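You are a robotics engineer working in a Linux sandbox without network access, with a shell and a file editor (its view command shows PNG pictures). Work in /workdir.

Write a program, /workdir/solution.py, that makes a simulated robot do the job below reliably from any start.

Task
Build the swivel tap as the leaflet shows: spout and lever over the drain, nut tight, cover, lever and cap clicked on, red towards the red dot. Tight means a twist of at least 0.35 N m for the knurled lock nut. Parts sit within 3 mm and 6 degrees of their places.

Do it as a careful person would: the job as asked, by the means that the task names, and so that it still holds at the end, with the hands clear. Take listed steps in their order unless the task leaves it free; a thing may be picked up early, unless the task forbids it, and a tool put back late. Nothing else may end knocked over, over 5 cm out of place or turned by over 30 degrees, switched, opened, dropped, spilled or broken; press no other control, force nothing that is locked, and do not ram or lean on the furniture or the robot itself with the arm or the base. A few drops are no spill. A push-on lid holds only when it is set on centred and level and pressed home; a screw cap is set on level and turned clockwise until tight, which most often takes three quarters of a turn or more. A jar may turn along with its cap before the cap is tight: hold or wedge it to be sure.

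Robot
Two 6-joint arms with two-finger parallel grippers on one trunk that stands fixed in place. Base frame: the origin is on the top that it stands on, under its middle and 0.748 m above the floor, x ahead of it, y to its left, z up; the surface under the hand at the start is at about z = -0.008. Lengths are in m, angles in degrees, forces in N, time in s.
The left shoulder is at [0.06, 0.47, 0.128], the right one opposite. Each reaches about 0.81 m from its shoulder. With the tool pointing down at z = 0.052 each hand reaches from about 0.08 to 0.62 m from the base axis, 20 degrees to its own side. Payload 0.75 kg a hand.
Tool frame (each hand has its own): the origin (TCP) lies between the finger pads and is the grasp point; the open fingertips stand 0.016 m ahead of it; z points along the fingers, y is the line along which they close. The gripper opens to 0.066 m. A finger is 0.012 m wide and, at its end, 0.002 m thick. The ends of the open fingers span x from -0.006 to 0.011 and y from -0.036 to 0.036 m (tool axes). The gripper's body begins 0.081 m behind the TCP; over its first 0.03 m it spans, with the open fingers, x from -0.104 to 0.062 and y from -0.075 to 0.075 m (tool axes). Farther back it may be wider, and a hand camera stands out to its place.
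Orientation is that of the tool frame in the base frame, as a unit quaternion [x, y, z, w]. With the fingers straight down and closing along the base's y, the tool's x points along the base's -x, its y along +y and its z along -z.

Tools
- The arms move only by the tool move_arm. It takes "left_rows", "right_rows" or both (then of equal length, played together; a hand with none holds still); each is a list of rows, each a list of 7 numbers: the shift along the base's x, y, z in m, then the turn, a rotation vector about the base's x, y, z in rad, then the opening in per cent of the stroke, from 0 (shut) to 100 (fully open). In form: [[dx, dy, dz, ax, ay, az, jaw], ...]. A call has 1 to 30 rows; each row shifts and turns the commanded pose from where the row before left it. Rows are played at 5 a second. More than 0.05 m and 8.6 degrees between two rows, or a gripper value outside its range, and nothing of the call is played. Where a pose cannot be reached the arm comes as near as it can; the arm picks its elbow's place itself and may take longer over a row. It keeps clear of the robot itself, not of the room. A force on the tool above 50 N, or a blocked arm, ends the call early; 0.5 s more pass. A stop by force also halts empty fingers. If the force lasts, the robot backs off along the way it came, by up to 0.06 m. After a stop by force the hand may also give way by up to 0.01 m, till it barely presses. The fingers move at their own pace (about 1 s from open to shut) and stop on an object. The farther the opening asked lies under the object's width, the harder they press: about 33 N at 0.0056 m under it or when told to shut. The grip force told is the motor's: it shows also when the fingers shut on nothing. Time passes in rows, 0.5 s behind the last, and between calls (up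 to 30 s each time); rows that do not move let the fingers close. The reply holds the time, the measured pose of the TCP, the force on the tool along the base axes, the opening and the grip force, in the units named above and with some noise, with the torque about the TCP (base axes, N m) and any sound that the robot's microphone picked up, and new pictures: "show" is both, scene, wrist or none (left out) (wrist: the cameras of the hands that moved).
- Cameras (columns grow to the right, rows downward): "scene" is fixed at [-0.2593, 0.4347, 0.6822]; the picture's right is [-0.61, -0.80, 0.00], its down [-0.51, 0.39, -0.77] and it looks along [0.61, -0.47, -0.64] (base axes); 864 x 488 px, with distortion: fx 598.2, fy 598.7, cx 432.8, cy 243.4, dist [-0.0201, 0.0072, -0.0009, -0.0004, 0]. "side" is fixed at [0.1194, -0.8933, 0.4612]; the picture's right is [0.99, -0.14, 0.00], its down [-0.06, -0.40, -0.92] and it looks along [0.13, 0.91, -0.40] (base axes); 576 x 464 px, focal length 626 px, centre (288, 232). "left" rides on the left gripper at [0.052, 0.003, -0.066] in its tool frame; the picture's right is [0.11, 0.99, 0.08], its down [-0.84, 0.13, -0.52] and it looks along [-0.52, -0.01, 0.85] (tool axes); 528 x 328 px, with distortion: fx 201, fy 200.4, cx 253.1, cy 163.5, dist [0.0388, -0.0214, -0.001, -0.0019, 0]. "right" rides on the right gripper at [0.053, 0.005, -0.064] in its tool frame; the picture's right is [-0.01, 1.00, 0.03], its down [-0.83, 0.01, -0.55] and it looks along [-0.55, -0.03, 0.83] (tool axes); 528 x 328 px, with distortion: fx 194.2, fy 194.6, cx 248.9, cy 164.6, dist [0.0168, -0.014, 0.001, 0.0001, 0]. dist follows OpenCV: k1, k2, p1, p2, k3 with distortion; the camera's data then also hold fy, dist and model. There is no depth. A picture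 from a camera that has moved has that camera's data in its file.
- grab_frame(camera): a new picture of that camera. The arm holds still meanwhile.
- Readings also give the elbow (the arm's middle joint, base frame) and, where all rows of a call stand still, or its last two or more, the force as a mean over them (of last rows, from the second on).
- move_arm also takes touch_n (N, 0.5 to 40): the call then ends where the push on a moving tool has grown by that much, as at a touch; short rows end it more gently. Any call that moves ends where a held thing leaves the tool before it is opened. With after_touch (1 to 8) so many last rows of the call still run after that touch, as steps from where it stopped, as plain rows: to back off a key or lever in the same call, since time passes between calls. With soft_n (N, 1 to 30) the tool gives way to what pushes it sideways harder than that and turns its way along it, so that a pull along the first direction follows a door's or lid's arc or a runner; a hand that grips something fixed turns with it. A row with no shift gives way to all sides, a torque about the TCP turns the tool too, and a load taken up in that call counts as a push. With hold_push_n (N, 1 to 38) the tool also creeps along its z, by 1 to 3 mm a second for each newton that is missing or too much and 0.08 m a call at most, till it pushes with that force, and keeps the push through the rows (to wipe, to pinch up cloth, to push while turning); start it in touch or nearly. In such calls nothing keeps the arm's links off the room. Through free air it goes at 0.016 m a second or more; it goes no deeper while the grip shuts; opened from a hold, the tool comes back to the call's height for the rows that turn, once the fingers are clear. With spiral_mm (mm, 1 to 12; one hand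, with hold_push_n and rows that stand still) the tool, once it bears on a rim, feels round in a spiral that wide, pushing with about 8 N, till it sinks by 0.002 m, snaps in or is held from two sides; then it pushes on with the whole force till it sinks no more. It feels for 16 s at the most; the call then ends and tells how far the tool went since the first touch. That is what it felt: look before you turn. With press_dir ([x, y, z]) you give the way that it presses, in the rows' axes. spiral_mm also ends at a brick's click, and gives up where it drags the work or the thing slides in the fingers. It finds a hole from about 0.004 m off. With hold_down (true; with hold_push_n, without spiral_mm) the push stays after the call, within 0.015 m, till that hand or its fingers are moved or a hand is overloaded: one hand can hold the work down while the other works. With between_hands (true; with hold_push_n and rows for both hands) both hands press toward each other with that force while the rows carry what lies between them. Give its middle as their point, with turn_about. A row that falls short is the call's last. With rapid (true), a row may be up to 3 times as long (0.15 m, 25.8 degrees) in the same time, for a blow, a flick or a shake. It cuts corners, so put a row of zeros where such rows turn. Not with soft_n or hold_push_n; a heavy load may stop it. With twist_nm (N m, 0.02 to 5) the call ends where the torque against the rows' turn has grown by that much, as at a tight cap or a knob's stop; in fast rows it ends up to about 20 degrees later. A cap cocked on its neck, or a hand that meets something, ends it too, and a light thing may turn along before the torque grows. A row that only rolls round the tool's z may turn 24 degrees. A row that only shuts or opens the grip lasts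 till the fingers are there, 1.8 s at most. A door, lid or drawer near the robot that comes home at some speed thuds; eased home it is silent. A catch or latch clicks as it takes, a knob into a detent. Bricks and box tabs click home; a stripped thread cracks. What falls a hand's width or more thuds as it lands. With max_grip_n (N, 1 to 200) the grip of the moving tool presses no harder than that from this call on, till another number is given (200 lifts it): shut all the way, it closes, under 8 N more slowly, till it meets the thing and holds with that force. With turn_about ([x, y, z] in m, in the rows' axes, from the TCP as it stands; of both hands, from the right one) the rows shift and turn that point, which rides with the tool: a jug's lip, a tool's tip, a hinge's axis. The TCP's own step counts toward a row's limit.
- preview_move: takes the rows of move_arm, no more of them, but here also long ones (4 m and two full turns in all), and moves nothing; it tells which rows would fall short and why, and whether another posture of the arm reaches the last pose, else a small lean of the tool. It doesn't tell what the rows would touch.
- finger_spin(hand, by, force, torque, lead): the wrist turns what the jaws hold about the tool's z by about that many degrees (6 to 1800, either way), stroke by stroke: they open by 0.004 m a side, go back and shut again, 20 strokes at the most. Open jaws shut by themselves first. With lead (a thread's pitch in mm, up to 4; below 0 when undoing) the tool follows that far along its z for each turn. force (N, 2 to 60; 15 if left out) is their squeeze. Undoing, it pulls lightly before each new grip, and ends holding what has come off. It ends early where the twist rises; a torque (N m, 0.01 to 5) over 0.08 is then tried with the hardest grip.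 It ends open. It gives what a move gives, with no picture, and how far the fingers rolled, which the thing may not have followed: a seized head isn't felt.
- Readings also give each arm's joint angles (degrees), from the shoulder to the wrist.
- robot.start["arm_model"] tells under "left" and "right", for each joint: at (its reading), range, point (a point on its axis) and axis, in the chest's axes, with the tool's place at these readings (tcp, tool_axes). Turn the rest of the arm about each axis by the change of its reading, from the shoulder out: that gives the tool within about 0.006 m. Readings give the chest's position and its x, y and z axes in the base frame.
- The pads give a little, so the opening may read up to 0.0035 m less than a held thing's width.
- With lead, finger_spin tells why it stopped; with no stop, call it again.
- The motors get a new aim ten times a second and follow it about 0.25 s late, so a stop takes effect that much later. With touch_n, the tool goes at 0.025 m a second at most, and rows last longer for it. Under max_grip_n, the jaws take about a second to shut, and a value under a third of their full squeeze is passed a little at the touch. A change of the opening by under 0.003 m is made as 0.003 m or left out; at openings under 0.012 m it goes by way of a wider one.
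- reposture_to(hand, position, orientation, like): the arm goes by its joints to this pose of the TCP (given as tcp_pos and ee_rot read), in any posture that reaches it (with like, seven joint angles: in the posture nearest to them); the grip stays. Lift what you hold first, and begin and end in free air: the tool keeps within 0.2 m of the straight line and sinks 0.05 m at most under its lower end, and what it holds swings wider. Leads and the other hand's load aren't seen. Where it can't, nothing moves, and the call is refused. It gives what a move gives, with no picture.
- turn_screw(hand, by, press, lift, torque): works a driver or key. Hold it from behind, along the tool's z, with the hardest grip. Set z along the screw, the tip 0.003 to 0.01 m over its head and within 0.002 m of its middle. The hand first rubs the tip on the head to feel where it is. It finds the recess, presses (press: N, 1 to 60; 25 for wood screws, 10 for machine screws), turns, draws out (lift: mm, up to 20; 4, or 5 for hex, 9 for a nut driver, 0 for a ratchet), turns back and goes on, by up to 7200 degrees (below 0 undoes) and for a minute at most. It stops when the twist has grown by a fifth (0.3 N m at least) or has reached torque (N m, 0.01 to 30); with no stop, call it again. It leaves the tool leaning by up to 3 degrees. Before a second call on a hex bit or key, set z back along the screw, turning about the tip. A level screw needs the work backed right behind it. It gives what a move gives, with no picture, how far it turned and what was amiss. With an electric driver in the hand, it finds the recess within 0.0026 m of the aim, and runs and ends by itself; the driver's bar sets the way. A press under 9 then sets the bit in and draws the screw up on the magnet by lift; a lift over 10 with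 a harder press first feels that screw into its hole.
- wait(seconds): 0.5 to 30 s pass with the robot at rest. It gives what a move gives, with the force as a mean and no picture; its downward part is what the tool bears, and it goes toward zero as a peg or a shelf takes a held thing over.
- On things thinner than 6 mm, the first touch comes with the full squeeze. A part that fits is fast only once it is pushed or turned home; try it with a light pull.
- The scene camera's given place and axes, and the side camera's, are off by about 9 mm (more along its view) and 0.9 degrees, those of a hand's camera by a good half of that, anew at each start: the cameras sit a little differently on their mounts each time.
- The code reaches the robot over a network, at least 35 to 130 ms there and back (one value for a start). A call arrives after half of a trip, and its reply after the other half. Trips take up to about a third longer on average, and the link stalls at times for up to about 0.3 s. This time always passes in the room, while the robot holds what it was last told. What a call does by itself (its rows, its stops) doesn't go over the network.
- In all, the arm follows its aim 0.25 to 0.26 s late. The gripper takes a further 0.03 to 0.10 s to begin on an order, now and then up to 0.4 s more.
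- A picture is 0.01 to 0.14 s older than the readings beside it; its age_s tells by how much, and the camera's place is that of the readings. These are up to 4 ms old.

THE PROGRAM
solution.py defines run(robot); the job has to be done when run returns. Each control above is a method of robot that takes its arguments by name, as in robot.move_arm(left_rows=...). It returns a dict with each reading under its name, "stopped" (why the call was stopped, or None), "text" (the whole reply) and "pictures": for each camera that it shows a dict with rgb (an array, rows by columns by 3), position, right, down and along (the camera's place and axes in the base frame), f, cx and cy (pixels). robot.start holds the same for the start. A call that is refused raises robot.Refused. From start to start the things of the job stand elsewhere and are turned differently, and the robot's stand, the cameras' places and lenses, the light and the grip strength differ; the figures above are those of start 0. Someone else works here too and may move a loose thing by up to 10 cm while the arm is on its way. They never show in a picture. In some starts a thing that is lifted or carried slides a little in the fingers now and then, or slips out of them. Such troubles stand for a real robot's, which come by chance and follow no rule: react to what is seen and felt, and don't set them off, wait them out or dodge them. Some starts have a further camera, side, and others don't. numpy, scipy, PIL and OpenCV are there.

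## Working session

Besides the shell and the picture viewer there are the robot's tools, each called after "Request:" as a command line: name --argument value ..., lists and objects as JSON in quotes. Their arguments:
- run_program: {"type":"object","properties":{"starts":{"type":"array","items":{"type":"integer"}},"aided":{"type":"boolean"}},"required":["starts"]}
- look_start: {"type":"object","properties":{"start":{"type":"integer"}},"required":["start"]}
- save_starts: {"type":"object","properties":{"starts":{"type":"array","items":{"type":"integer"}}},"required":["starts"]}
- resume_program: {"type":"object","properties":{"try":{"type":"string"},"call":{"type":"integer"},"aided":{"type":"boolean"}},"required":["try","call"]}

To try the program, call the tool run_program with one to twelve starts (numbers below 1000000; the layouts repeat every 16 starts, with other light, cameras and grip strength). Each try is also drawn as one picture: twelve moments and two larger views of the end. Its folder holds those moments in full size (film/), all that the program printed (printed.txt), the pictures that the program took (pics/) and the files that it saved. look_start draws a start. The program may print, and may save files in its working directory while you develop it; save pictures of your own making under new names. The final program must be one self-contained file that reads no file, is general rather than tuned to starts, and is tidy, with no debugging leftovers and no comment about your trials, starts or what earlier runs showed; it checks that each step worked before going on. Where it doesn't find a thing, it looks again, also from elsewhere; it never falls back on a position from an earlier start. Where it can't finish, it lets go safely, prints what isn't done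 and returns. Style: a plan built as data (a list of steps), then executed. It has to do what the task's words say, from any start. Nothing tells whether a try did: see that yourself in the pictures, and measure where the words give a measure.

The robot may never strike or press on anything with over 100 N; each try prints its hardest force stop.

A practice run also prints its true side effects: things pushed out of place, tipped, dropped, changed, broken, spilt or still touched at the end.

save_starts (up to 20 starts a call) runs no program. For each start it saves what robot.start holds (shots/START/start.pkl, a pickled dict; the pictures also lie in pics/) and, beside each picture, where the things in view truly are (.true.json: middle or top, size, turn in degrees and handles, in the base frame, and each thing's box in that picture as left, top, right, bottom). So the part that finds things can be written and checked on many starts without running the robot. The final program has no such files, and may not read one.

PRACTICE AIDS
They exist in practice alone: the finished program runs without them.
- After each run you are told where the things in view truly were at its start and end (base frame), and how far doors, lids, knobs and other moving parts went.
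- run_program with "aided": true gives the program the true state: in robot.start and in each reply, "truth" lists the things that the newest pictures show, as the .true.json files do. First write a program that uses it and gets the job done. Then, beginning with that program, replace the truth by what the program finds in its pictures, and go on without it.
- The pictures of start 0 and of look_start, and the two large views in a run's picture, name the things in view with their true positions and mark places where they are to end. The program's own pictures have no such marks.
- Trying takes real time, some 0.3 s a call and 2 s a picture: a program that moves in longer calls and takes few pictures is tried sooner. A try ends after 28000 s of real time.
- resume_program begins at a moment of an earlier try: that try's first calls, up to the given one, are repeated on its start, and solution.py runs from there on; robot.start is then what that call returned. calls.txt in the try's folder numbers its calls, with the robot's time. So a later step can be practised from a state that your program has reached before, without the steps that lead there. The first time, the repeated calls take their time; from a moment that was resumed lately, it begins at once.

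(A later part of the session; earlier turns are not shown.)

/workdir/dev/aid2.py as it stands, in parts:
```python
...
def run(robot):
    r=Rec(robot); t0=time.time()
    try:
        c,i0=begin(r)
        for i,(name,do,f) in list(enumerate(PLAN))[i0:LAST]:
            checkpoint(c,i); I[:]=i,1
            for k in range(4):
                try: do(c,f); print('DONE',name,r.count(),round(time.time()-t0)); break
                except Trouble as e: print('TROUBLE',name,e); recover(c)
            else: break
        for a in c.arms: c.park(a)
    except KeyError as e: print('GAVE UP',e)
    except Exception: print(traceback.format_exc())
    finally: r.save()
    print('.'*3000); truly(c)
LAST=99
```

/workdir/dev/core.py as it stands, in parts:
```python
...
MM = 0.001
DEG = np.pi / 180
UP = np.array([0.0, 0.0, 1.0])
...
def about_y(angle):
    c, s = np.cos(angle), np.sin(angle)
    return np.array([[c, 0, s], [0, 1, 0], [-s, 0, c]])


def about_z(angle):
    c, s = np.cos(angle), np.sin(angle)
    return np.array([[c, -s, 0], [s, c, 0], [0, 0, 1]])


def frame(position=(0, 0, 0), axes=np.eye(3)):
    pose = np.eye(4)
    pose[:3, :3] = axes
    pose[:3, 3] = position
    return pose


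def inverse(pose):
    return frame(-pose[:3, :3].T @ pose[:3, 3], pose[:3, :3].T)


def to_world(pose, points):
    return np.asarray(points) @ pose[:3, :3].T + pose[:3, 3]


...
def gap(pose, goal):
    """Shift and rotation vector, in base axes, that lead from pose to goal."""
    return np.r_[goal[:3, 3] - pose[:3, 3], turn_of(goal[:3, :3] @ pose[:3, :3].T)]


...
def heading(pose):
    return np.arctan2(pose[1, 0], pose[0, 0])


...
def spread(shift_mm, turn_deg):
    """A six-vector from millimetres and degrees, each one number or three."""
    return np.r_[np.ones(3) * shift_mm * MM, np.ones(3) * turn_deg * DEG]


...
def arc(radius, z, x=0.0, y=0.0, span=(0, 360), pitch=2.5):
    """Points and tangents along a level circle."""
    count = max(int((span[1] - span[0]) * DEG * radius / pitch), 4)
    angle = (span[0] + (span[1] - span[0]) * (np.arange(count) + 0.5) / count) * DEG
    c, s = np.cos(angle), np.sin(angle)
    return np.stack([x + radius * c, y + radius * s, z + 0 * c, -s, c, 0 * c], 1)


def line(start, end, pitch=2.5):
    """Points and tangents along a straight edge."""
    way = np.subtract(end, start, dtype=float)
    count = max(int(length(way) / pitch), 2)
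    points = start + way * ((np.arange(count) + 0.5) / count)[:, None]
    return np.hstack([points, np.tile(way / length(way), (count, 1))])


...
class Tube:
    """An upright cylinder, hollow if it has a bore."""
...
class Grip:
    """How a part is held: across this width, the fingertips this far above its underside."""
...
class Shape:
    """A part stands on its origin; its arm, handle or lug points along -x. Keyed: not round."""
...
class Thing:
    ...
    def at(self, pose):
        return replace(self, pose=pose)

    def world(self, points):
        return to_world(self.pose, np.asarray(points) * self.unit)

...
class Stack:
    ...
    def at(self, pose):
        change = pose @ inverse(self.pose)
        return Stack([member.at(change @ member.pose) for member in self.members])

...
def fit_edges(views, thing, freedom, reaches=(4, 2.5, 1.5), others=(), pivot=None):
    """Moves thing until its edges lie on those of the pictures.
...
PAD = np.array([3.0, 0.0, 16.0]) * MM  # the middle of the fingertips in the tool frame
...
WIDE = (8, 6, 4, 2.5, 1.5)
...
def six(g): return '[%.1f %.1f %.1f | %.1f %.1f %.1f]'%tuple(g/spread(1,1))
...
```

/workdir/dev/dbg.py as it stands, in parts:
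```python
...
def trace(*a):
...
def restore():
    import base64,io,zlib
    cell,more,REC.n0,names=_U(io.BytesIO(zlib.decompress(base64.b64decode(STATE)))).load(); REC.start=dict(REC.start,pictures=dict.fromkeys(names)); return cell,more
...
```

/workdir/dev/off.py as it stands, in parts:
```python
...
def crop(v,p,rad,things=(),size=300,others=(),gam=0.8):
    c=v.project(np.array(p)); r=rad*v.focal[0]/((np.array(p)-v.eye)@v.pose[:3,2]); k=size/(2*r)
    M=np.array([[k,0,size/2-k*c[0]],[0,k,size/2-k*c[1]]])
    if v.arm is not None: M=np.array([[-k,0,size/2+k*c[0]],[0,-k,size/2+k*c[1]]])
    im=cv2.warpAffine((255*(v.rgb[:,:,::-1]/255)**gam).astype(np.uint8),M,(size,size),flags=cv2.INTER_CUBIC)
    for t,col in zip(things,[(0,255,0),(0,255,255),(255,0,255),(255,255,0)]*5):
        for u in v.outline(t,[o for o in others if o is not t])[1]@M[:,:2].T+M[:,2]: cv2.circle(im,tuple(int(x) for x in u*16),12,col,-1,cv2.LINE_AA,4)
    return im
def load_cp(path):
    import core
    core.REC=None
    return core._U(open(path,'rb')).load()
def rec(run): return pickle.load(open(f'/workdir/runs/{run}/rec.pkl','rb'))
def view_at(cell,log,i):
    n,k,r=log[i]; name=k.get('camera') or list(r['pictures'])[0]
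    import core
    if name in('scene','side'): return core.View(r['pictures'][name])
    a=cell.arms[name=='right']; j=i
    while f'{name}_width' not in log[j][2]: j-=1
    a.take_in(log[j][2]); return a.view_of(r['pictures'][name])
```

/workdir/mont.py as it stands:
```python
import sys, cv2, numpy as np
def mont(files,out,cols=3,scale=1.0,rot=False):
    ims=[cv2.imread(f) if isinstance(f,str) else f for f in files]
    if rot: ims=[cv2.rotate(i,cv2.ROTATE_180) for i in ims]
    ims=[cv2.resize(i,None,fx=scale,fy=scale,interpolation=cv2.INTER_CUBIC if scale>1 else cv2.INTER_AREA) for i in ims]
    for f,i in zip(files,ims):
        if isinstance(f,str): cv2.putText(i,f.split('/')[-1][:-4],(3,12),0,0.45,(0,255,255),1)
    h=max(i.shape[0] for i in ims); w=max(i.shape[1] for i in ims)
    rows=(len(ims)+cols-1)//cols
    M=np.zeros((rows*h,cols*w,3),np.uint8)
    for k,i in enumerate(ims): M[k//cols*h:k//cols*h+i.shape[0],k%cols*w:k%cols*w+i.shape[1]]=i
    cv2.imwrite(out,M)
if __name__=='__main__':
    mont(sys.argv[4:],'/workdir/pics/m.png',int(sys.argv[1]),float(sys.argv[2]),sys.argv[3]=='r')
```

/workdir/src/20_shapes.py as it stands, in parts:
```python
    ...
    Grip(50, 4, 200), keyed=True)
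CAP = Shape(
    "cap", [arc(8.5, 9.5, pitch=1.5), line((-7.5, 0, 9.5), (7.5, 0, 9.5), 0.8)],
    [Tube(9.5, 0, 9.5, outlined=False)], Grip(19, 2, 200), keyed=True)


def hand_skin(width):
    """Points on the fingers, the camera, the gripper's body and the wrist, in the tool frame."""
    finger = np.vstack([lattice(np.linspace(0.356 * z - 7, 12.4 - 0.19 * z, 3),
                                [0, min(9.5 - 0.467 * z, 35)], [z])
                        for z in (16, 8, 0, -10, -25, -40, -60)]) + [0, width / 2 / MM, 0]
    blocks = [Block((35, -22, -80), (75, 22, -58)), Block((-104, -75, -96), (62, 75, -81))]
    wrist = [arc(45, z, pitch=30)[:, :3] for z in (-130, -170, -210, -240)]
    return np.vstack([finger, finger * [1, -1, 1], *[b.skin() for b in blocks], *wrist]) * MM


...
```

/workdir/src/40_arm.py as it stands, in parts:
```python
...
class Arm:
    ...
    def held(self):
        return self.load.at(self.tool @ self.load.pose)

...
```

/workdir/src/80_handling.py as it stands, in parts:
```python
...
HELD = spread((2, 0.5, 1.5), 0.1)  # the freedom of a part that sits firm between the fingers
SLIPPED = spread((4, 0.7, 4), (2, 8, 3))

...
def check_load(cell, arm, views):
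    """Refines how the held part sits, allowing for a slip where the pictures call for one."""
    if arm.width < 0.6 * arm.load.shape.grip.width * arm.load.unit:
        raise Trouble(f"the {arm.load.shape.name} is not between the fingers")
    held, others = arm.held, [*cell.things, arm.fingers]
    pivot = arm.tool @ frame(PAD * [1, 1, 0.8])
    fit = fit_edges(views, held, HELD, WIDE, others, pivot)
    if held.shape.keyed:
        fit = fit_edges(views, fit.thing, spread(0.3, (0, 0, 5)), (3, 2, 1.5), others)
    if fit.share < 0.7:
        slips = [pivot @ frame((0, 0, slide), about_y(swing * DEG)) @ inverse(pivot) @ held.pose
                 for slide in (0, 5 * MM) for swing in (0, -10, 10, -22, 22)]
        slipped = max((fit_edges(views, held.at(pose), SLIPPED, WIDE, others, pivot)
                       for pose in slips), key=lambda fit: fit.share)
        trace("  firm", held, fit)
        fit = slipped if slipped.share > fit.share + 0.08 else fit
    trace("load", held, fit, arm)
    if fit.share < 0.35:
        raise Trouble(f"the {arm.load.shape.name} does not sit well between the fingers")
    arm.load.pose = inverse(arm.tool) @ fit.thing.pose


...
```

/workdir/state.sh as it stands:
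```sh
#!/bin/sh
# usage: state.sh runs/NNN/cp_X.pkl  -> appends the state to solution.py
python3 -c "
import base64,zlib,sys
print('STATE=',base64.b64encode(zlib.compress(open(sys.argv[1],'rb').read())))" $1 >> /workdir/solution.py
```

View /workdir/pics/m.png

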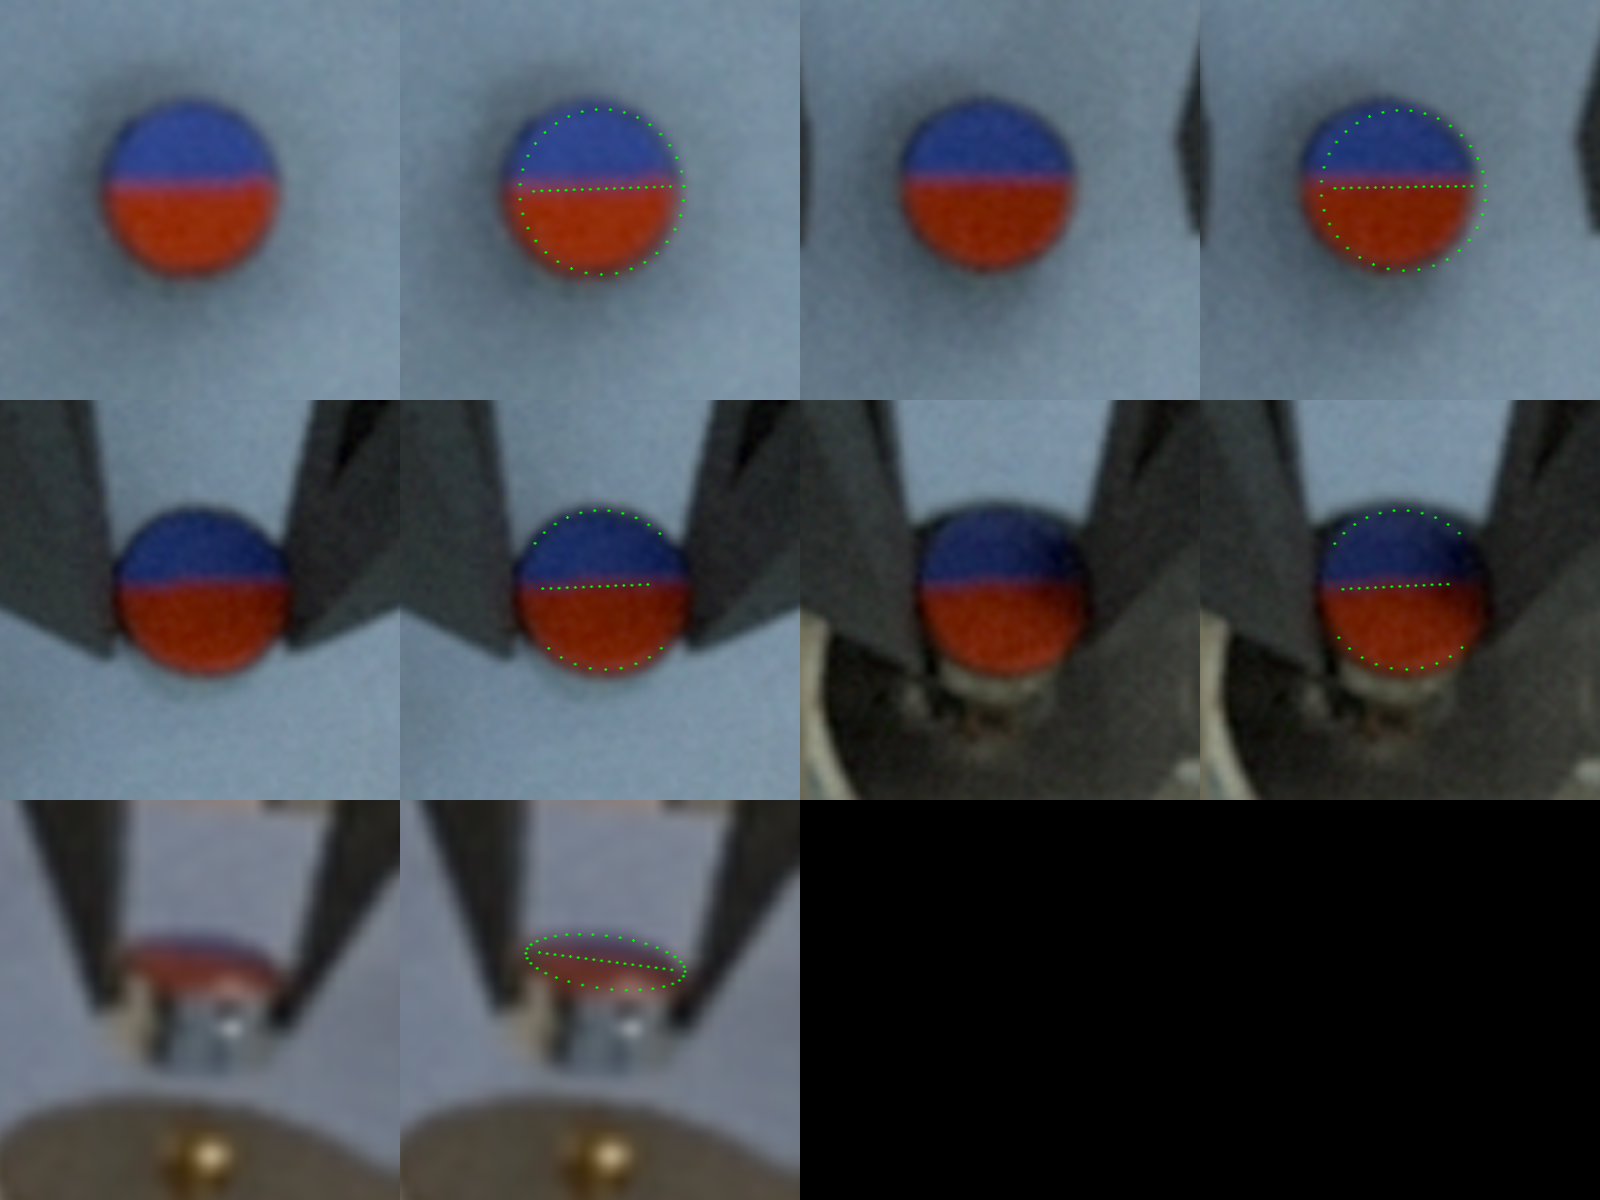

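```bash
cd /workdir/dev && cat > t26.py <<'E'
from off import *
from core import *
c=load_cp('/workdir/runs/029_start10/cp_491.pkl')[0]; L=rec('029_start10'); c0=load_cp('/workdir/runs/029_start10/cp_471.pkl')[0]
cap=c0.loose[0]
V={i:view_at(c0 if i<490 else c,L,i-471) for i in (475,477,485,490,491)}
ims=[]
for r,h in ((8.8,9.5),(9.0,9.5),(9.15,9.5),(9.3,9.5),(9.15,8.7)):
    S=Shape('cap',[arc(r,h,pitch=1.5),line((-7.5,0,9.5),(7.5,0,9.5),.8),arc(9.5,0,pitch=1.5)],[Tube(9.5,0,7.5),Tube(r,7.5,h,outlined=False)],Grip(19,2,200),True)
    t=replace(cap,shape=S); o=[]
    for i in (475,477):
        f=fit_edges([V[i]],t,spread(5,(0,0,4)),WIDE); o.append(six(gap(t.pose,f.thing.pose))+' %.2f'%f.share)
    ar=c.arms[1]
    t=t.at(frame(to_world(ar.tool,PAD)-UP*.0028,about_z(heading(c.plate.pose))))
    for fr in (spread(3,(0,0,4)),spread(3,6)):
        f=fit_edges([V[490],V[491]],t,fr,WIDE,[ar.fingers]); o.append(six(gap(t.pose,f.thing.pose))+' %.2f'%f.share)
        if fr[3]==0: 
            print((f.thing.position/MM).round(1))
            for i in (490,491): ims.append(crop(V[i],t.world([0,0,5]),.02,[f.thing],300,[ar.fingers]))
    print(r,h,*o,sep='\n   ')
mont(ims,'/workdir/pics/m.png',4)
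E
python3 t26.py
```

```text
[329.5  34.  150.1]
8.8
   9.5
   [0.9 1.8 6.5 | 0.0 0.0 0.2] 0.74
   [1.5 1.6 5.2 | -0.0 -0.0 -1.3] 0.71
   [0.1 0.1 1.1 | -0.0 -0.0 -0.2] 0.57
   [0.2 0.1 1.3 | -0.7 -1.0 0.1] 0.55
[329.4  33.9 150. ]
9.0
   9.5
   [1.0 1.2 4.3 | 0.0 0.0 0.2] 0.81
   [1.5 0.7 2.6 | -0.0 -0.0 -1.2] 0.76
   [0.0 0.0 1.1 | -0.0 -0.0 0.3] 0.57
   [0.5 -0.0 1.2 | -0.6 -2.8 1.1] 0.54
[329.6  33.8 149.9]
9.15
   9.5
   [1.1 0.7 2.6 | 0.0 0.0 0.1] 0.85
   [1.6 0.3 1.5 | -0.0 -0.0 -1.2] 0.77
   [0.2 -0.0 1.0 | 0.0 -0.0 0.2] 0.55
   [-0.1 0.2 0.8 | 1.6 0.4 0.6] 0.58
[329.9  33.8 149.8]
9.3
   9.5
   [1.2 0.3 1.0 | 0.0 0.0 0.0] 0.82
   [1.7 -0.2 0.1 | -0.0 -0.0 -1.2] 0.78
   [0.5 -0.0 0.9 | 0.0 0.0 -0.0] 0.53
   [-0.3 0.3 0.6 | 3.1 0.4 1.0] 0.61
[329.8  33.8 149.7]
9.15
   8.7
   [1.1 0.8 3.4 | 0.0 0.0 0.5] 0.80
   [1.5 0.3 1.9 | -0.0 -0.0 -1.1] 0.80
   [0.4 -0.1 0.8 | 0.0 0.0 -0.0] 0.58
   [0.3 -0.1 0.9 | 0.2 2.8 -1.2] 0.61
```

View /workdir/pics/m.png

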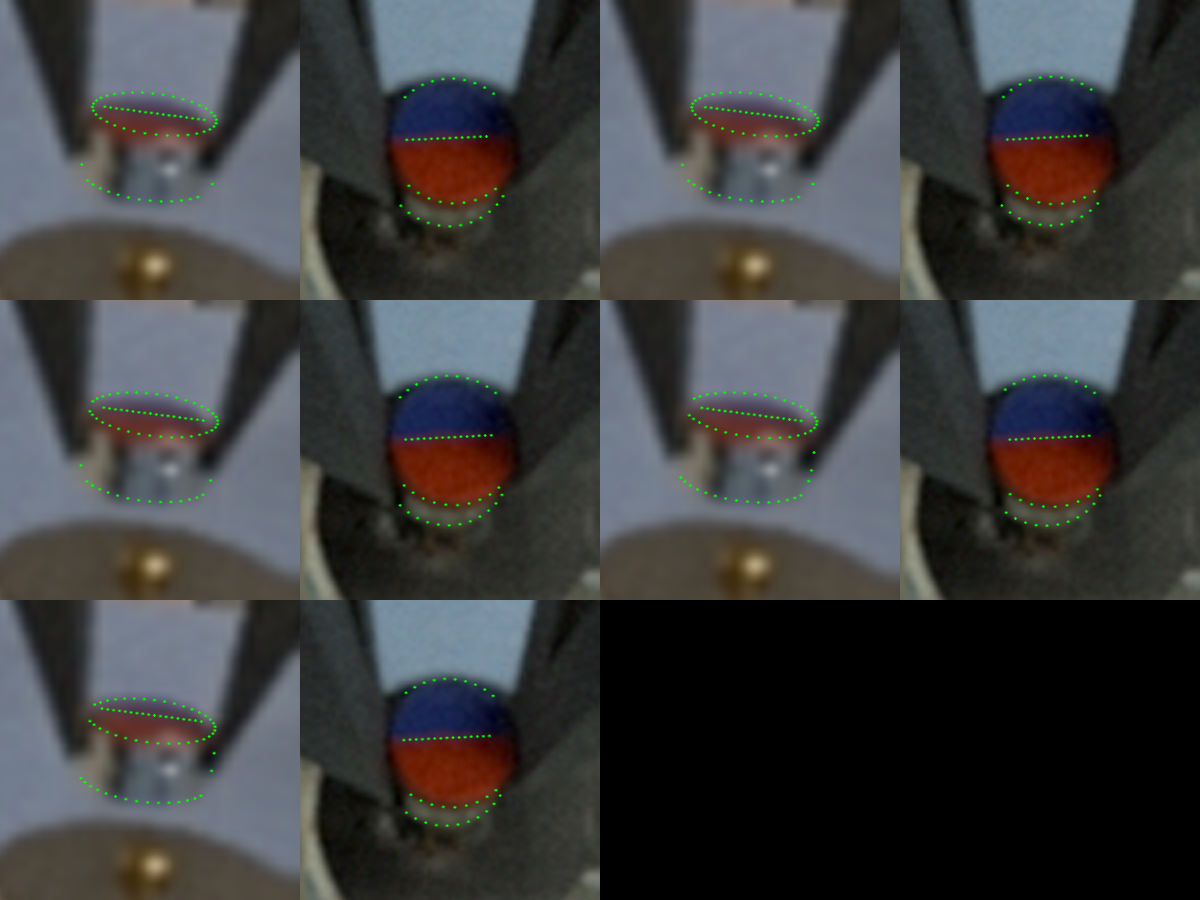

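```bash
cd /workdir/dev && sed -i 's/((8.8,9.5),(9.0,9.5),(9.15,9.5),(9.3,9.5),(9.15,8.7))/((9.4,8.2),(9.4,7.6),(9.25,8.0),(9.5,8.0))/' t26.py && echo "print(c.plate.position)" >> t26.py && python3 t26.py
```

```text
[329.9  33.9 150.1]
9.4
   8.2
   [1.2 0.0 0.8 | 0.0 0.0 0.6] 0.86
   [1.6 -0.4 -0.1 | -0.0 -0.0 -1.0] 0.81
   [0.5 0.0 1.1 | -0.0 0.0 -0.3] 0.64
   [0.4 -0.0 1.2 | -0.2 1.4 -0.6] 0.68
[330.1  34.1 150.7]
9.4
   7.6
   [1.2 0.0 1.2 | 0.0 0.0 0.6] 0.79
   [1.6 -0.5 -0.0 | -0.0 -0.0 -0.4] 0.75
   [0.7 0.2 1.8 | -0.0 0.0 -0.2] 0.57
   [-0.3 -1.8 1.8 | -13.3 3.4 -0.9] 0.64
[330.   34.  150.3]
9.25
   8.0
   [1.1 0.5 2.7 | 0.0 0.0 0.7] 0.82
   [1.5 -0.0 1.2 | -0.0 -0.0 -0.8] 0.76
   [0.6 0.1 1.3 | -0.0 0.0 -0.2] 0.65
   [1.6 -0.9 1.3 | -5.7 -5.4 2.0] 0.65
[329.9  33.9 150.2]
9.5
   8.0
   [1.3 -0.3 -0.1 | 0.0 0.0 0.5] 0.86
   [1.6 -0.8 -1.1 | -0.0 -0.0 -0.8] 0.81
   [0.5 -0.0 1.3 | -0.0 0.0 -0.2] 0.68
   [0.4 -0.1 1.2 | -0.3 0.8 0.0] 0.69
[0.3288 0.0359 0.0003]
```

View /workdir/pics/m.png

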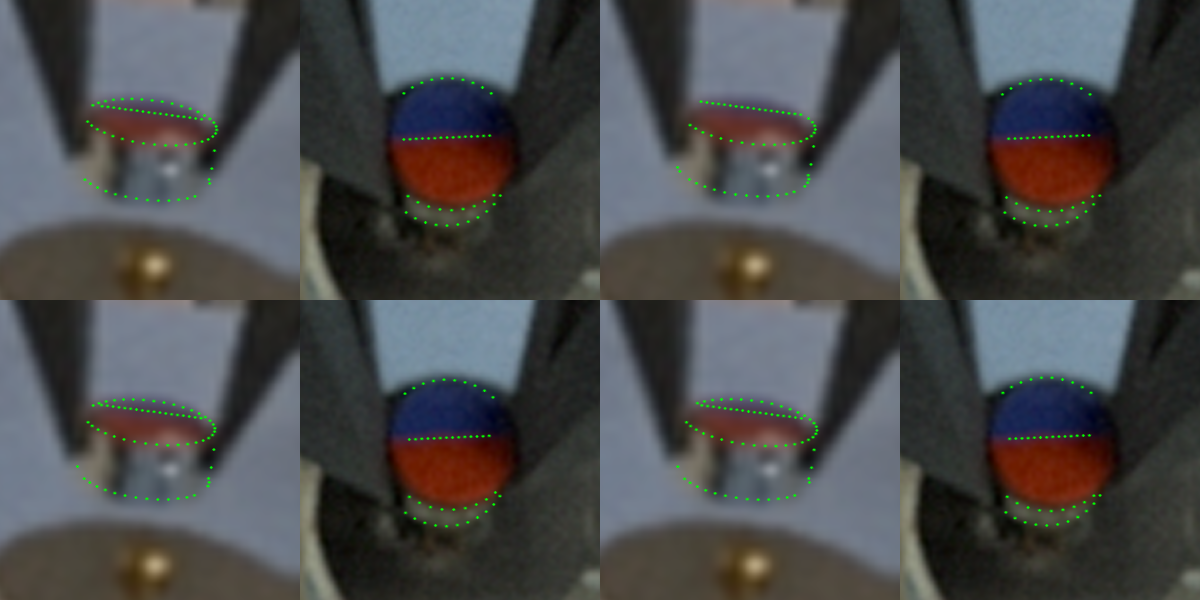

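```bash
cd /workdir && python3 - <<'E'
import re
p='src/20_shapes.py'; s=open(p).read()
a=s.index('CAP = Shape('); b=s.index('def hand_skin')
s=s[:a]+'''CAP = Shape(
    "cap",
    [arc(9.45, 8.2, pitch=1.5), arc(9.5, 0, pitch=1.5), line((-7.5, 0, 9.4), (7.5, 0, 9.4), 0.8)],
    [Tube(9.5, 0, 8.2), Tube(6, 8.2, 9.5, outlined=False)], Grip(19, 2, 200), keyed=True)


'''+s[b:]
open(p,'w').write(s)
p='src/80_handling.py'; s=open(p).read()
s=s.replace("SLIPPED = spread((4, 0.7, 4), (2, 8, 3))","SLIPPED = spread((4, 0.5, 4), (0.2, 8, 0.2))")
s=s.replace('''    fit = fit_edges(views, held, HELD, WIDE, others, pivot)
    if held.shape.keyed:
        fit = fit_edges(views, fit.thing, spread(0.3, (0, 0, 5)), (3, 2, 1.5), others)
    if fit.share < 0.7:
        slips = [pivot @ frame((0, 0, slide), about_y(swing * DEG)) @ inverse(pivot) @ held.pose
                 for slide in (0, 5 * MM) for swing in (0, -10, 10, -22, 22)]
        slipped = max((fit_edges(views, held.at(pose), SLIPPED, WIDE, others, pivot)
                       for pose in slips), key=lambda fit: fit.share)
        trace("  firm", held, fit)
        fit = slipped if slipped.share > fit.share + 0.08 else fit
''','''
    def fitted(pose, freedom):
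        thing = fit_edges(views, held.at(pose), freedom, WIDE, others, pivot).thing
        return fit_edges(views, thing, spread(0.3, (0, 0, 5 * held.shape.keyed)), WIDE[2:], others)

    fit = fitted(held.pose, HELD)
    if fit.share < 0.65:
        slips = [pivot @ frame((0, 0, slide), about_y(swing * DEG)) @ inverse(pivot) @ held.pose
                 for slide in (0, 5 * MM) for swing in (0, -10, 10, -22, 22)]
        slipped = max((fitted(pose, SLIPPED) for pose in slips), key=lambda fit: fit.share)
        trace("  firm", held, fit)
        fit = slipped if slipped.share > fit.share + 0.12 else fit
''')
open(p,'w').write(s)
E
cat > dev/r471.py <<'E'
def run(robot,_run=run):
    global begin
    def b(r):
        c,(i,)=restore()
        for a in c.arms: a.snapped=False
        for t in c.loose: t.pose[2,3]=c.table.level
        return c,8
    begin=b; _run(robot)
E
sed -i "s/print('.'\*3000); //" dev/aid2.py
./build.sh dev/dbg.py dev/aid.py dev/aid2.py dev/r471.py && ./state.sh runs/026_start10/cp_471.pkl
```

```text
(no output)
```

Request:
resume_program --try "026_start10" --call 471 --aided true

```text
start 10: the program ran to its end; ended at 1133 s after 168 calls; force stops 0; side effects: mx index is still touched; picture: runs/030_start10/film.png
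truly, at the start (base frame, m): slide ring middle [0.186, 0.22, -0.005], turned 97.0 degrees; chrome spout middle [0.416, 0.19, 0.01], turned -88.0 degrees; slide ring middle [0.348, 0.388, -0.005], turned -43.0 degrees; tap cartridge middle [0.106, -0.229, 0.02], turned 123.0 degrees; knurled lock nut middle [0.298, -0.164, -0.001], turned 41.0 degrees; dome cover middle [0.289, -0.239, 0.003], turned 167.0 degrees; tap lever middle [0.388, -0.297, 0.005], turned 77.0 degrees; index cap middle [0.2, -0.189, -0.004], turned -71.0 degrees; leaflet middle [0.594, -0.092, 0.126], turned -100.0 degrees
truly, at the end (base frame, m): slide ring middle [0.33, 0.033, 0.037], turned -113.0 degrees; chrome spout middle [0.28, 0.04, 0.059], turned -98.0 degrees; slide ring middle [0.329, 0.034, 0.083], turned 51.0 degrees; dome cover middle [0.33, 0.034, 0.098], turned -70.0 degrees; tap lever middle [0.301, 0.038, 0.126], turned -100.0 degrees; index cap middle [0.333, 0.03, 0.149], turned -101.0 degrees; leaflet middle [0.594, -0.092, 0.126], turned -100.0 degrees; plumbing toolbox lid middle [0.668, 0.424, 0.151], turned to -0.0 degrees (shut 0.0, open 105.0)
truly, parts that move: plumbing toolbox lid turns from 0 (shut) to 105 (open) degrees: -0 at the start, -0 to -0 on the way, -0 at the end
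. -4. -3.] yaw -0 tilt 1 r w16.6 g31 F[-3. -7.  3.]
[569] over [-0.9 0.9 0.8 | 0.1 -0.0 0.0] r w16.6 g30 F[ 6. 12.  7.]
[570] touch [-0.9 0.9 0.5 | 0.4 -0.2 0.0] r w16.6 g31 F[ 7. 16.  9.]
[571] slid [-0.9 0.9 0.7 | 0.4 -0.2 0.0] r w16.6 g31 F[-1.  1.  3.]
[572] level [-0.9 0.8 0.5 | 0.4 -0.2 0.0] r w16.6 g31 F[ 7. 15. 11.]
[573] in [-0.9 0.8 0.6 | 0.4 -0.1 0.0] r w16.6 g31 F[ 7. 15. 11.]
[579] tap left plate [0.0 0.0 0.0 | -0.0 0.0 0.0] 0.99/134 lean 0.0 
[580] tap right plate [-0.0 -0.0 0.0 | -0.0 -0.0 0.0] 0.81/108 lean 0.0 
[580] load cap [0.6 -0.4 -0.8 | 0.0 -0.0 0.0] 0.66/99 lean 1.1 true-est [ 1. -3. -2.] yaw -1 tilt 1 r w16.6 g31 F[1. 2. 2.]
[589] over [-1.3 -0.6 2.6 | 7.0 -3.8 0.1] r w16.6 g31 F[-1. -5.  4.]
[590] touch [-0.5 1.0 0.1 | 7.6 -4.1 0.0] r w16.6 g31 F[ 4.  7. 10.]
[591] slid [-0.1 1.8 0.3 | 7.4 -3.9 0.1] r w16.6 g31 F[ -6. -15.   6.]
[592] level [0.3 2.2 -0.2 | 0.3 -0.2 0.2] r w16.6 g31 F[ -6. -16.   6.]
[593] in [-0.0 1.7 -0.3 | 0.5 -0.3 0.1] r w16.6 g31 F[ 4.  6. 12.]
[598] tap left plate [-0.2 -0.3 -0.2 | -0.0 0.0 0.0] 0.98/133 lean 0.0 
[599] tap right plate [0.1 0.0 -0.1 | -0.0 -0.0 0.0] 0.82/110 lean 0.0 
[599] load cap [0.1 -0.1 -0.3 | -0.0 -0.0 0.6] 0.69/95 lean 0.2 true-est [ 1. -3. -1.] yaw -1 tilt 1 r w16.6 g30 F[2. 3. 3.]
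[608] over [1.4 -0.4 1.8 | 7.2 -4.1 -0.1] r w16.6 g31 F[3. 5. 3.]
[609] touch [0.3 -0.3 0.4 | 7.3 -3.7 0.1] r w16.6 g30 F[2. 3. 6.]
[610] slid [1.7 0.9 0.3 | 7.2 -3.7 -0.1] r w16.6 g32 F[ -6. -13.   4.]
[611] level [2.2 1.3 -0.2 | 0.7 -0.1 -0.4] r w16.6 g31 F[ -6. -12.   5.]
[612] in [1.4 -0.6 -0.6 | 0.3 0.1 -0.3] r w16.6 g31 F[ 4.  8. 10.]
[617] tap left plate [-0.0 0.1 0.0 | -0.0 0.0 0.0] 0.98/134 lean 0.0 
[618] tap right plate [0.1 0.0 0.1 | -0.0 -0.0 0.0] 0.82/110 lean 0.0 
[618] load cap [-0.0 -0.1 -0.0 | -0.0 -0.0 0.7] 0.78/94 lean 0.5 true-est [ 1. -4. -2.] yaw -2 tilt 1 r w16.6 g31 F[-1. -1. -1.]
[627] over [0.5 -1.3 3.2 | 7.4 -3.8 -0.1] r w16.6 g31 F[0. 0. 1.]
[628] touch [0.6 -1.5 3.2 | 7.4 -3.8 -0.2] r w16.6 g32 F[3. 6. 8.]
[629] slid [2.4 1.0 3.4 | 7.7 -4.1 -0.3] r w16.6 g31 F[ -6. -10.   1.]
[630] level [3.0 2.0 2.8 | 1.2 -0.6 0.0] r w16.6 g31 F[-5. -9.  1.]
[631] in [2.4 0.3 3.0 | 0.8 -0.4 -0.4] r w16.6 g31 F[ 6. 10.  8.]
TROUBLE put the cap on, red towards the red dot the cap does not go onto its seat
GAVE UP 'holding'
   TRUE dome cover [330.  34.  86.] z 91.8 yaw 29 tilt 0
   TRUE tap lever [330.1  32.9 113. ] z 120.7 yaw -1 tilt 0
   TRUE index cap [333.  30. 145.] z 155.0 yaw -2 tilt 2
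```

```bash
cd /workdir && head -70 runs/030_start10/printed.txt | cut -c1-200; ls runs/030_start10/pics | head -40
```

```text
checkpoint 471 8
[471] == cap right 2.43 True 10
[475] measure cap [1.3 -0.5 -0.7 | -0.0 -0.0 0.6] 0.81/80 lean 0.0 true-est [-2. -1.  2.] yaw -2 tilt 0
[477] measure cap [0.4 -0.1 0.1 | 0.0 -0.0 -4.2] 0.88/80 lean 0.0 true-est [-2. -1.  1.] yaw 2 tilt 0
[483] closed [-1.1 -0.2 -0.6 | -0.1 0.2 0.0] r w16.6 g31 F[-1.  1.  0.]
[485] load cap [-0.0 -0.0 -0.2 | -0.0 -0.0 2.1] 0.91/45 lean 0.4 true-est [ -2.  -2. -26.] yaw 0 tilt 0 r w16.6 g31 F[-0. -2.  0.]
[487] posts 30 0.252
[490] tap left plate [0.4 0.3 0.9 | -0.0 0.0 0.0] 0.99/132 lean 0.0 
[491] tap right plate [-0.1 -0.5 -1.0 | -0.0 -0.0 0.0] 0.82/108 lean 0.0 
[491] load cap [0.4 0.2 0.5 | 0.0 -0.0 1.4] 0.74/99 lean 0.1 true-est [ 0. -4. -1.] yaw -1 tilt 0 r w16.6 g31 F[1. 2. 0.]
checkpoint 491 8
[498] over [0.1 -1.1 2.2 | 7.0 -3.7 0.0] r w16.6 g31 F[ 1.  1. -1.]
[499] touch [-0.7 -1.0 1.0 | 7.0 -4.0 0.1] r w16.6 g31 F[3. 6. 2.]
[500] slid [0.7 1.2 0.8 | 7.5 -4.1 0.1] r w16.6 g31 F[-1. -1.  3.]
[501] level [0.9 1.6 -0.1 | 0.5 -0.3 -0.4] r w16.6 g31 F[ -7. -14.  -0.]
[502] in [-0.2 0.3 -0.3 | 0.2 -0.0 -0.0] r w16.6 g31 F[4. 9. 6.]
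[505] tap left plate [-0.2 0.1 -0.2 | -0.0 0.0 0.0] 0.99/136 lean 0.0 
[506] tap right plate [0.2 0.1 -0.2 | -0.0 -0.0 0.0] 0.84/109 lean 0.0 
[506] load cap [-0.6 0.2 0.5 | 0.0 0.0 -0.4] 0.66/98 lean 0.4 true-est [ 1. -3. -2.] yaw -1 tilt 0 r w16.6 g32 F[-2. -2. -2.]
[511] over [-0.3 0.2 2.9 | 0.1 -0.0 0.0] r w16.6 g32 F[-4. -6. -3.]
[512] touch [0.1 1.1 0.1 | 0.5 -0.2 -0.0] r w16.6 g31 F[ 5. 10.  6.]
[513] slid [0.3 1.0 0.4 | 0.4 -0.2 -0.0] r w16.6 g31 F[1. 4. 3.]
[514] level [-0.3 -0.2 0.4 | 0.0 0.0 0.1] r w16.6 g31 F[ -6. -10.  -3.]
[515] in [-0.1 0.2 0.2 | 0.1 -0.0 0.0] r w16.6 g31 F[2. 4. 2.]
[519] tap left plate [0.0 0.0 0.0 | -0.0 0.0 0.0] 0.99/135 lean 0.0 
[520] tap right plate [-0.1 0.0 0.2 | -0.0 -0.0 0.0] 0.84/108 lean 0.0 
[520] load cap [0.2 0.1 0.0 | 0.0 -0.0 -0.5] 0.67/99 lean 0.5 true-est [ 1. -3. -2.] yaw 0 tilt 0 r w16.6 g31 F[-5. -8. -3.]
[522] over [-0.5 -0.6 1.6 | 7.2 -3.7 -0.2] r w16.6 g31 F[ 1.  3. -0.]
[523] touch [-0.5 -1.1 1.1 | 7.0 -3.7 -0.2] r w16.6 g31 F[3. 5. 4.]
[524] slid [1.1 0.9 0.9 | 7.5 -4.0 -0.2] r w16.6 g31 F[-3. -4.  3.]
[525] level [1.2 1.4 0.2 | 0.8 -0.4 -0.2] r w16.6 g32 F[ -5. -11.   2.]
[526] in [0.3 -0.1 -0.0 | 0.4 -0.1 -0.1] r w16.6 g32 F[3. 6. 7.]
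[529] tap left plate [-0.0 0.0 -0.0 | -0.0 0.0 0.0] 0.99/135 lean 0.0 
[530] tap right plate [-0.1 -0.3 0.1 | -0.0 -0.0 0.0] 0.85/110 lean 0.0 
[530]   firm cap [-0.7 0.3 0.6 | -0.0 0.0 0.3] 0.64/99 lean 0.6 true-est [ 2. -4. -2.] yaw -1 tilt 2
[530] load cap [-0.7 0.3 0.6 | -0.0 0.0 0.3] 0.64/99 lean 0.6 true-est [ 2. -4. -2.] yaw -1 tilt 2 r w16.6 g30 F[2. 4. 1.]
[532] over [-0.4 -1.1 3.9 | 7.1 -3.9 0.1] r w16.6 g30 F[2. 6. 3.]
[533] touch [0.1 -0.6 4.0 | 7.5 -4.0 -0.2] r w16.6 g31 F[3. 6. 9.]
[534] slid [2.2 2.1 4.6 | 8.1 -4.4 -0.3] r w16.6 g30 F[-5. -7.  3.]
[535] level [3.3 3.2 4.1 | 1.3 -0.7 -0.5] r w16.6 g31 F[-5. -8.  3.]
[536] in [1.5 1.2 4.0 | 1.0 -0.5 -0.5] r w16.6 g31 F[ 5. 10. 10.]
[539] tap left plate [0.0 0.0 -0.0 | -0.0 0.0 0.0] 0.99/135 lean 0.0 
[540] tap right plate [-0.0 0.0 -0.3 | -0.0 -0.0 0.0] 0.82/110 lean 0.0 
[540]   firm cap [-0.0 0.5 1.3 | 0.0 0.0 1.2] 0.65/99 lean 0.8 true-est [ 2. -4. -4.] yaw -1 tilt 2
[540] load cap [-0.0 0.5 1.3 | 0.0 0.0 1.2] 0.65/99 lean 0.8 true-est [ 2. -4. -4.] yaw -1 tilt 2 r w16.6 g30 F[-3. -4. -1.]
[549] over [-0.1 0.5 5.5 | 0.4 -0.1 0.1] r w16.6 g31 F[-2. -4.  7.]
[550] touch [0.0 1.0 5.3 | 0.8 -0.4 0.0] r w16.6 g31 F[ 4.  5. 14.]
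[551] slid [0.0 1.0 5.3 | 0.7 -0.3 0.0] r w16.6 g30 F[ 4.  4. 14.]
[552] level [0.0 1.1 5.4 | 0.7 -0.3 0.0] r w16.6 g31 F[-3. -7. 11.]
[553] in [0.1 1.1 5.3 | 0.8 -0.4 0.0] r w16.6 g31 F[ 3.  3. 16.]
[559] tap left plate [-0.0 -0.0 0.1 | -0.0 0.0 0.0] 0.99/134 lean 0.0 
[560] tap right plate [0.0 0.0 0.4 | -0.0 -0.0 0.0] 0.84/110 lean 0.0 
[560]   firm cap [0.1 -0.3 -1.0 | 0.0 -0.0 -0.9] 0.56/99 lean 0.3 true-est [ 2. -4. -3.] yaw -0 tilt 1
[560] load cap [0.1 -0.3 -1.0 | 0.0 -0.0 -0.9] 0.56/99 lean 0.3 true-est [ 2. -4. -3.] yaw -0 tilt 1 r w16.6 g31 F[-3. -7.  3.]
[569] over [-0.9 0.9 0.8 | 0.1 -0.0 0.0] r w16.6 g30 F[ 6. 12.  7.]
[570] touch [-0.9 0.9 0.5 | 0.4 -0.2 0.0] r w16.6 g31 F[ 7. 16.  9.]
[571] slid [-0.9 0.9 0.7 | 0.4 -0.2 0.0] r w16.6 g31 F[-1.  1.  3.]
[572] level [-0.9 0.8 0.5 | 0.4 -0.2 0.0] r w16.6 g31 F[ 7. 15. 11.]
[573] in [-0.9 0.8 0.6 | 0.4 -0.1 0.0] r w16.6 g31 F[ 7. 15. 11.]
[579] tap left plate [0.0 0.0 0.0 | -0.0 0.0 0.0] 0.99/134 lean 0.0 
[580] tap right plate [-0.0 -0.0 0.0 | -0.0 -0.0 0.0] 0.81/108 lean 0.0 
[580] load cap [0.6 -0.4 -0.8 | 0.0 -0.0 0.0] 0.66/99 lean 1.1 true-est [ 1. -3. -2.] yaw -1 tilt 1 r w16.6 g31 F[1. 2. 2.]
[589] over [-1.3 -0.6 2.6 | 7.0 -3.8 0.1] r w16.6 g31 F[-1. -5.  4.]
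[590] touch [-0.5 1.0 0.1 | 7.6 -4.1 0.0] r w16.6 g31 F[ 4.  7. 10.]
[591] slid [-0.1 1.8 0.3 | 7.4 -3.9 0.1] r w16.6 g31 F[ -6. -15.   6.]
[592] level [0.3 2.2 -0.2 | 0.3 -0.2 0.2] r w16.6 g31 F[ -6. -16.   6.]
[593] in [-0.0 1.7 -0.3 | 0.5 -0.3 0.1] r w16.6 g31 F[ 4.  6. 12.]
[598] tap left plate [-0.2 -0.3 -0.2 | -0.0 0.0 0.0] 0.98/133 lean 0.0 
[599] tap right plate [0.1 0.0 -0.1 | -0.0 -0.0 0.0] 0.82/110 lean 0.0 
[599] load cap [0.1 -0.1 -0.3 | -0.0 -0.0 0.6] 0.69/95 lean 0.2 true-est [ 1. -3. -1.] yaw -1 tilt 1 r w16.6 g30 F[2. 3. 3.]
523_scene.json
523_scene.png
527_right.json
527_right.png
529_right.json
529_right.png
537_right.json
537_right.png
542_left.json
542_left.png
543_right.json
543_right.png
558_left.json
558_left.png
559_right.json
559_right.png
572_left.json
572_left.png
573_right.json
573_right.png
582_left.json
582_left.png
583_right.json
583_right.png
593_left.json
593_left.png
594_right.json
594_right.png
613_left.json
613_left.png
614_right.json
614_right.png
634_left.json
634_left.png
635_right.json
635_right.png
653_left.json
653_left.png
654_right.json
654_right.png
```

```bash
cd /workdir/dev && cat > t27.py <<'E'
from off import *
from core import *
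c=load_cp('/workdir/runs/030_start10/cp_491.pkl')[0]; L=rec('030_start10')
ims=[]
for i in (490,505,539,559):
    v=view_at(c,L,i-471)
    ims.append(crop(v,c.plate.world([0,0,148]),.025,[],400)); ims.append(crop(v,c.plate.world([0,0,148]),.025,[c.built[-1]],400))
mont(ims,'/workdir/pics/m.png',4)
E
python3 t27.py; ls ../pics
```

```text
cl_11a.png
cl_11b.png
cl_11c.png
cl_14a.png
cl_14b.png
cl_14c.png
fit_cap.png
fit_cartridge.png
fit_cover.png
fit_lever.png
fit_nut.png
fit_ring.png
fit_spout.png
m.png
sc0.png
sc1.png
sc2.png
sc3.png
```

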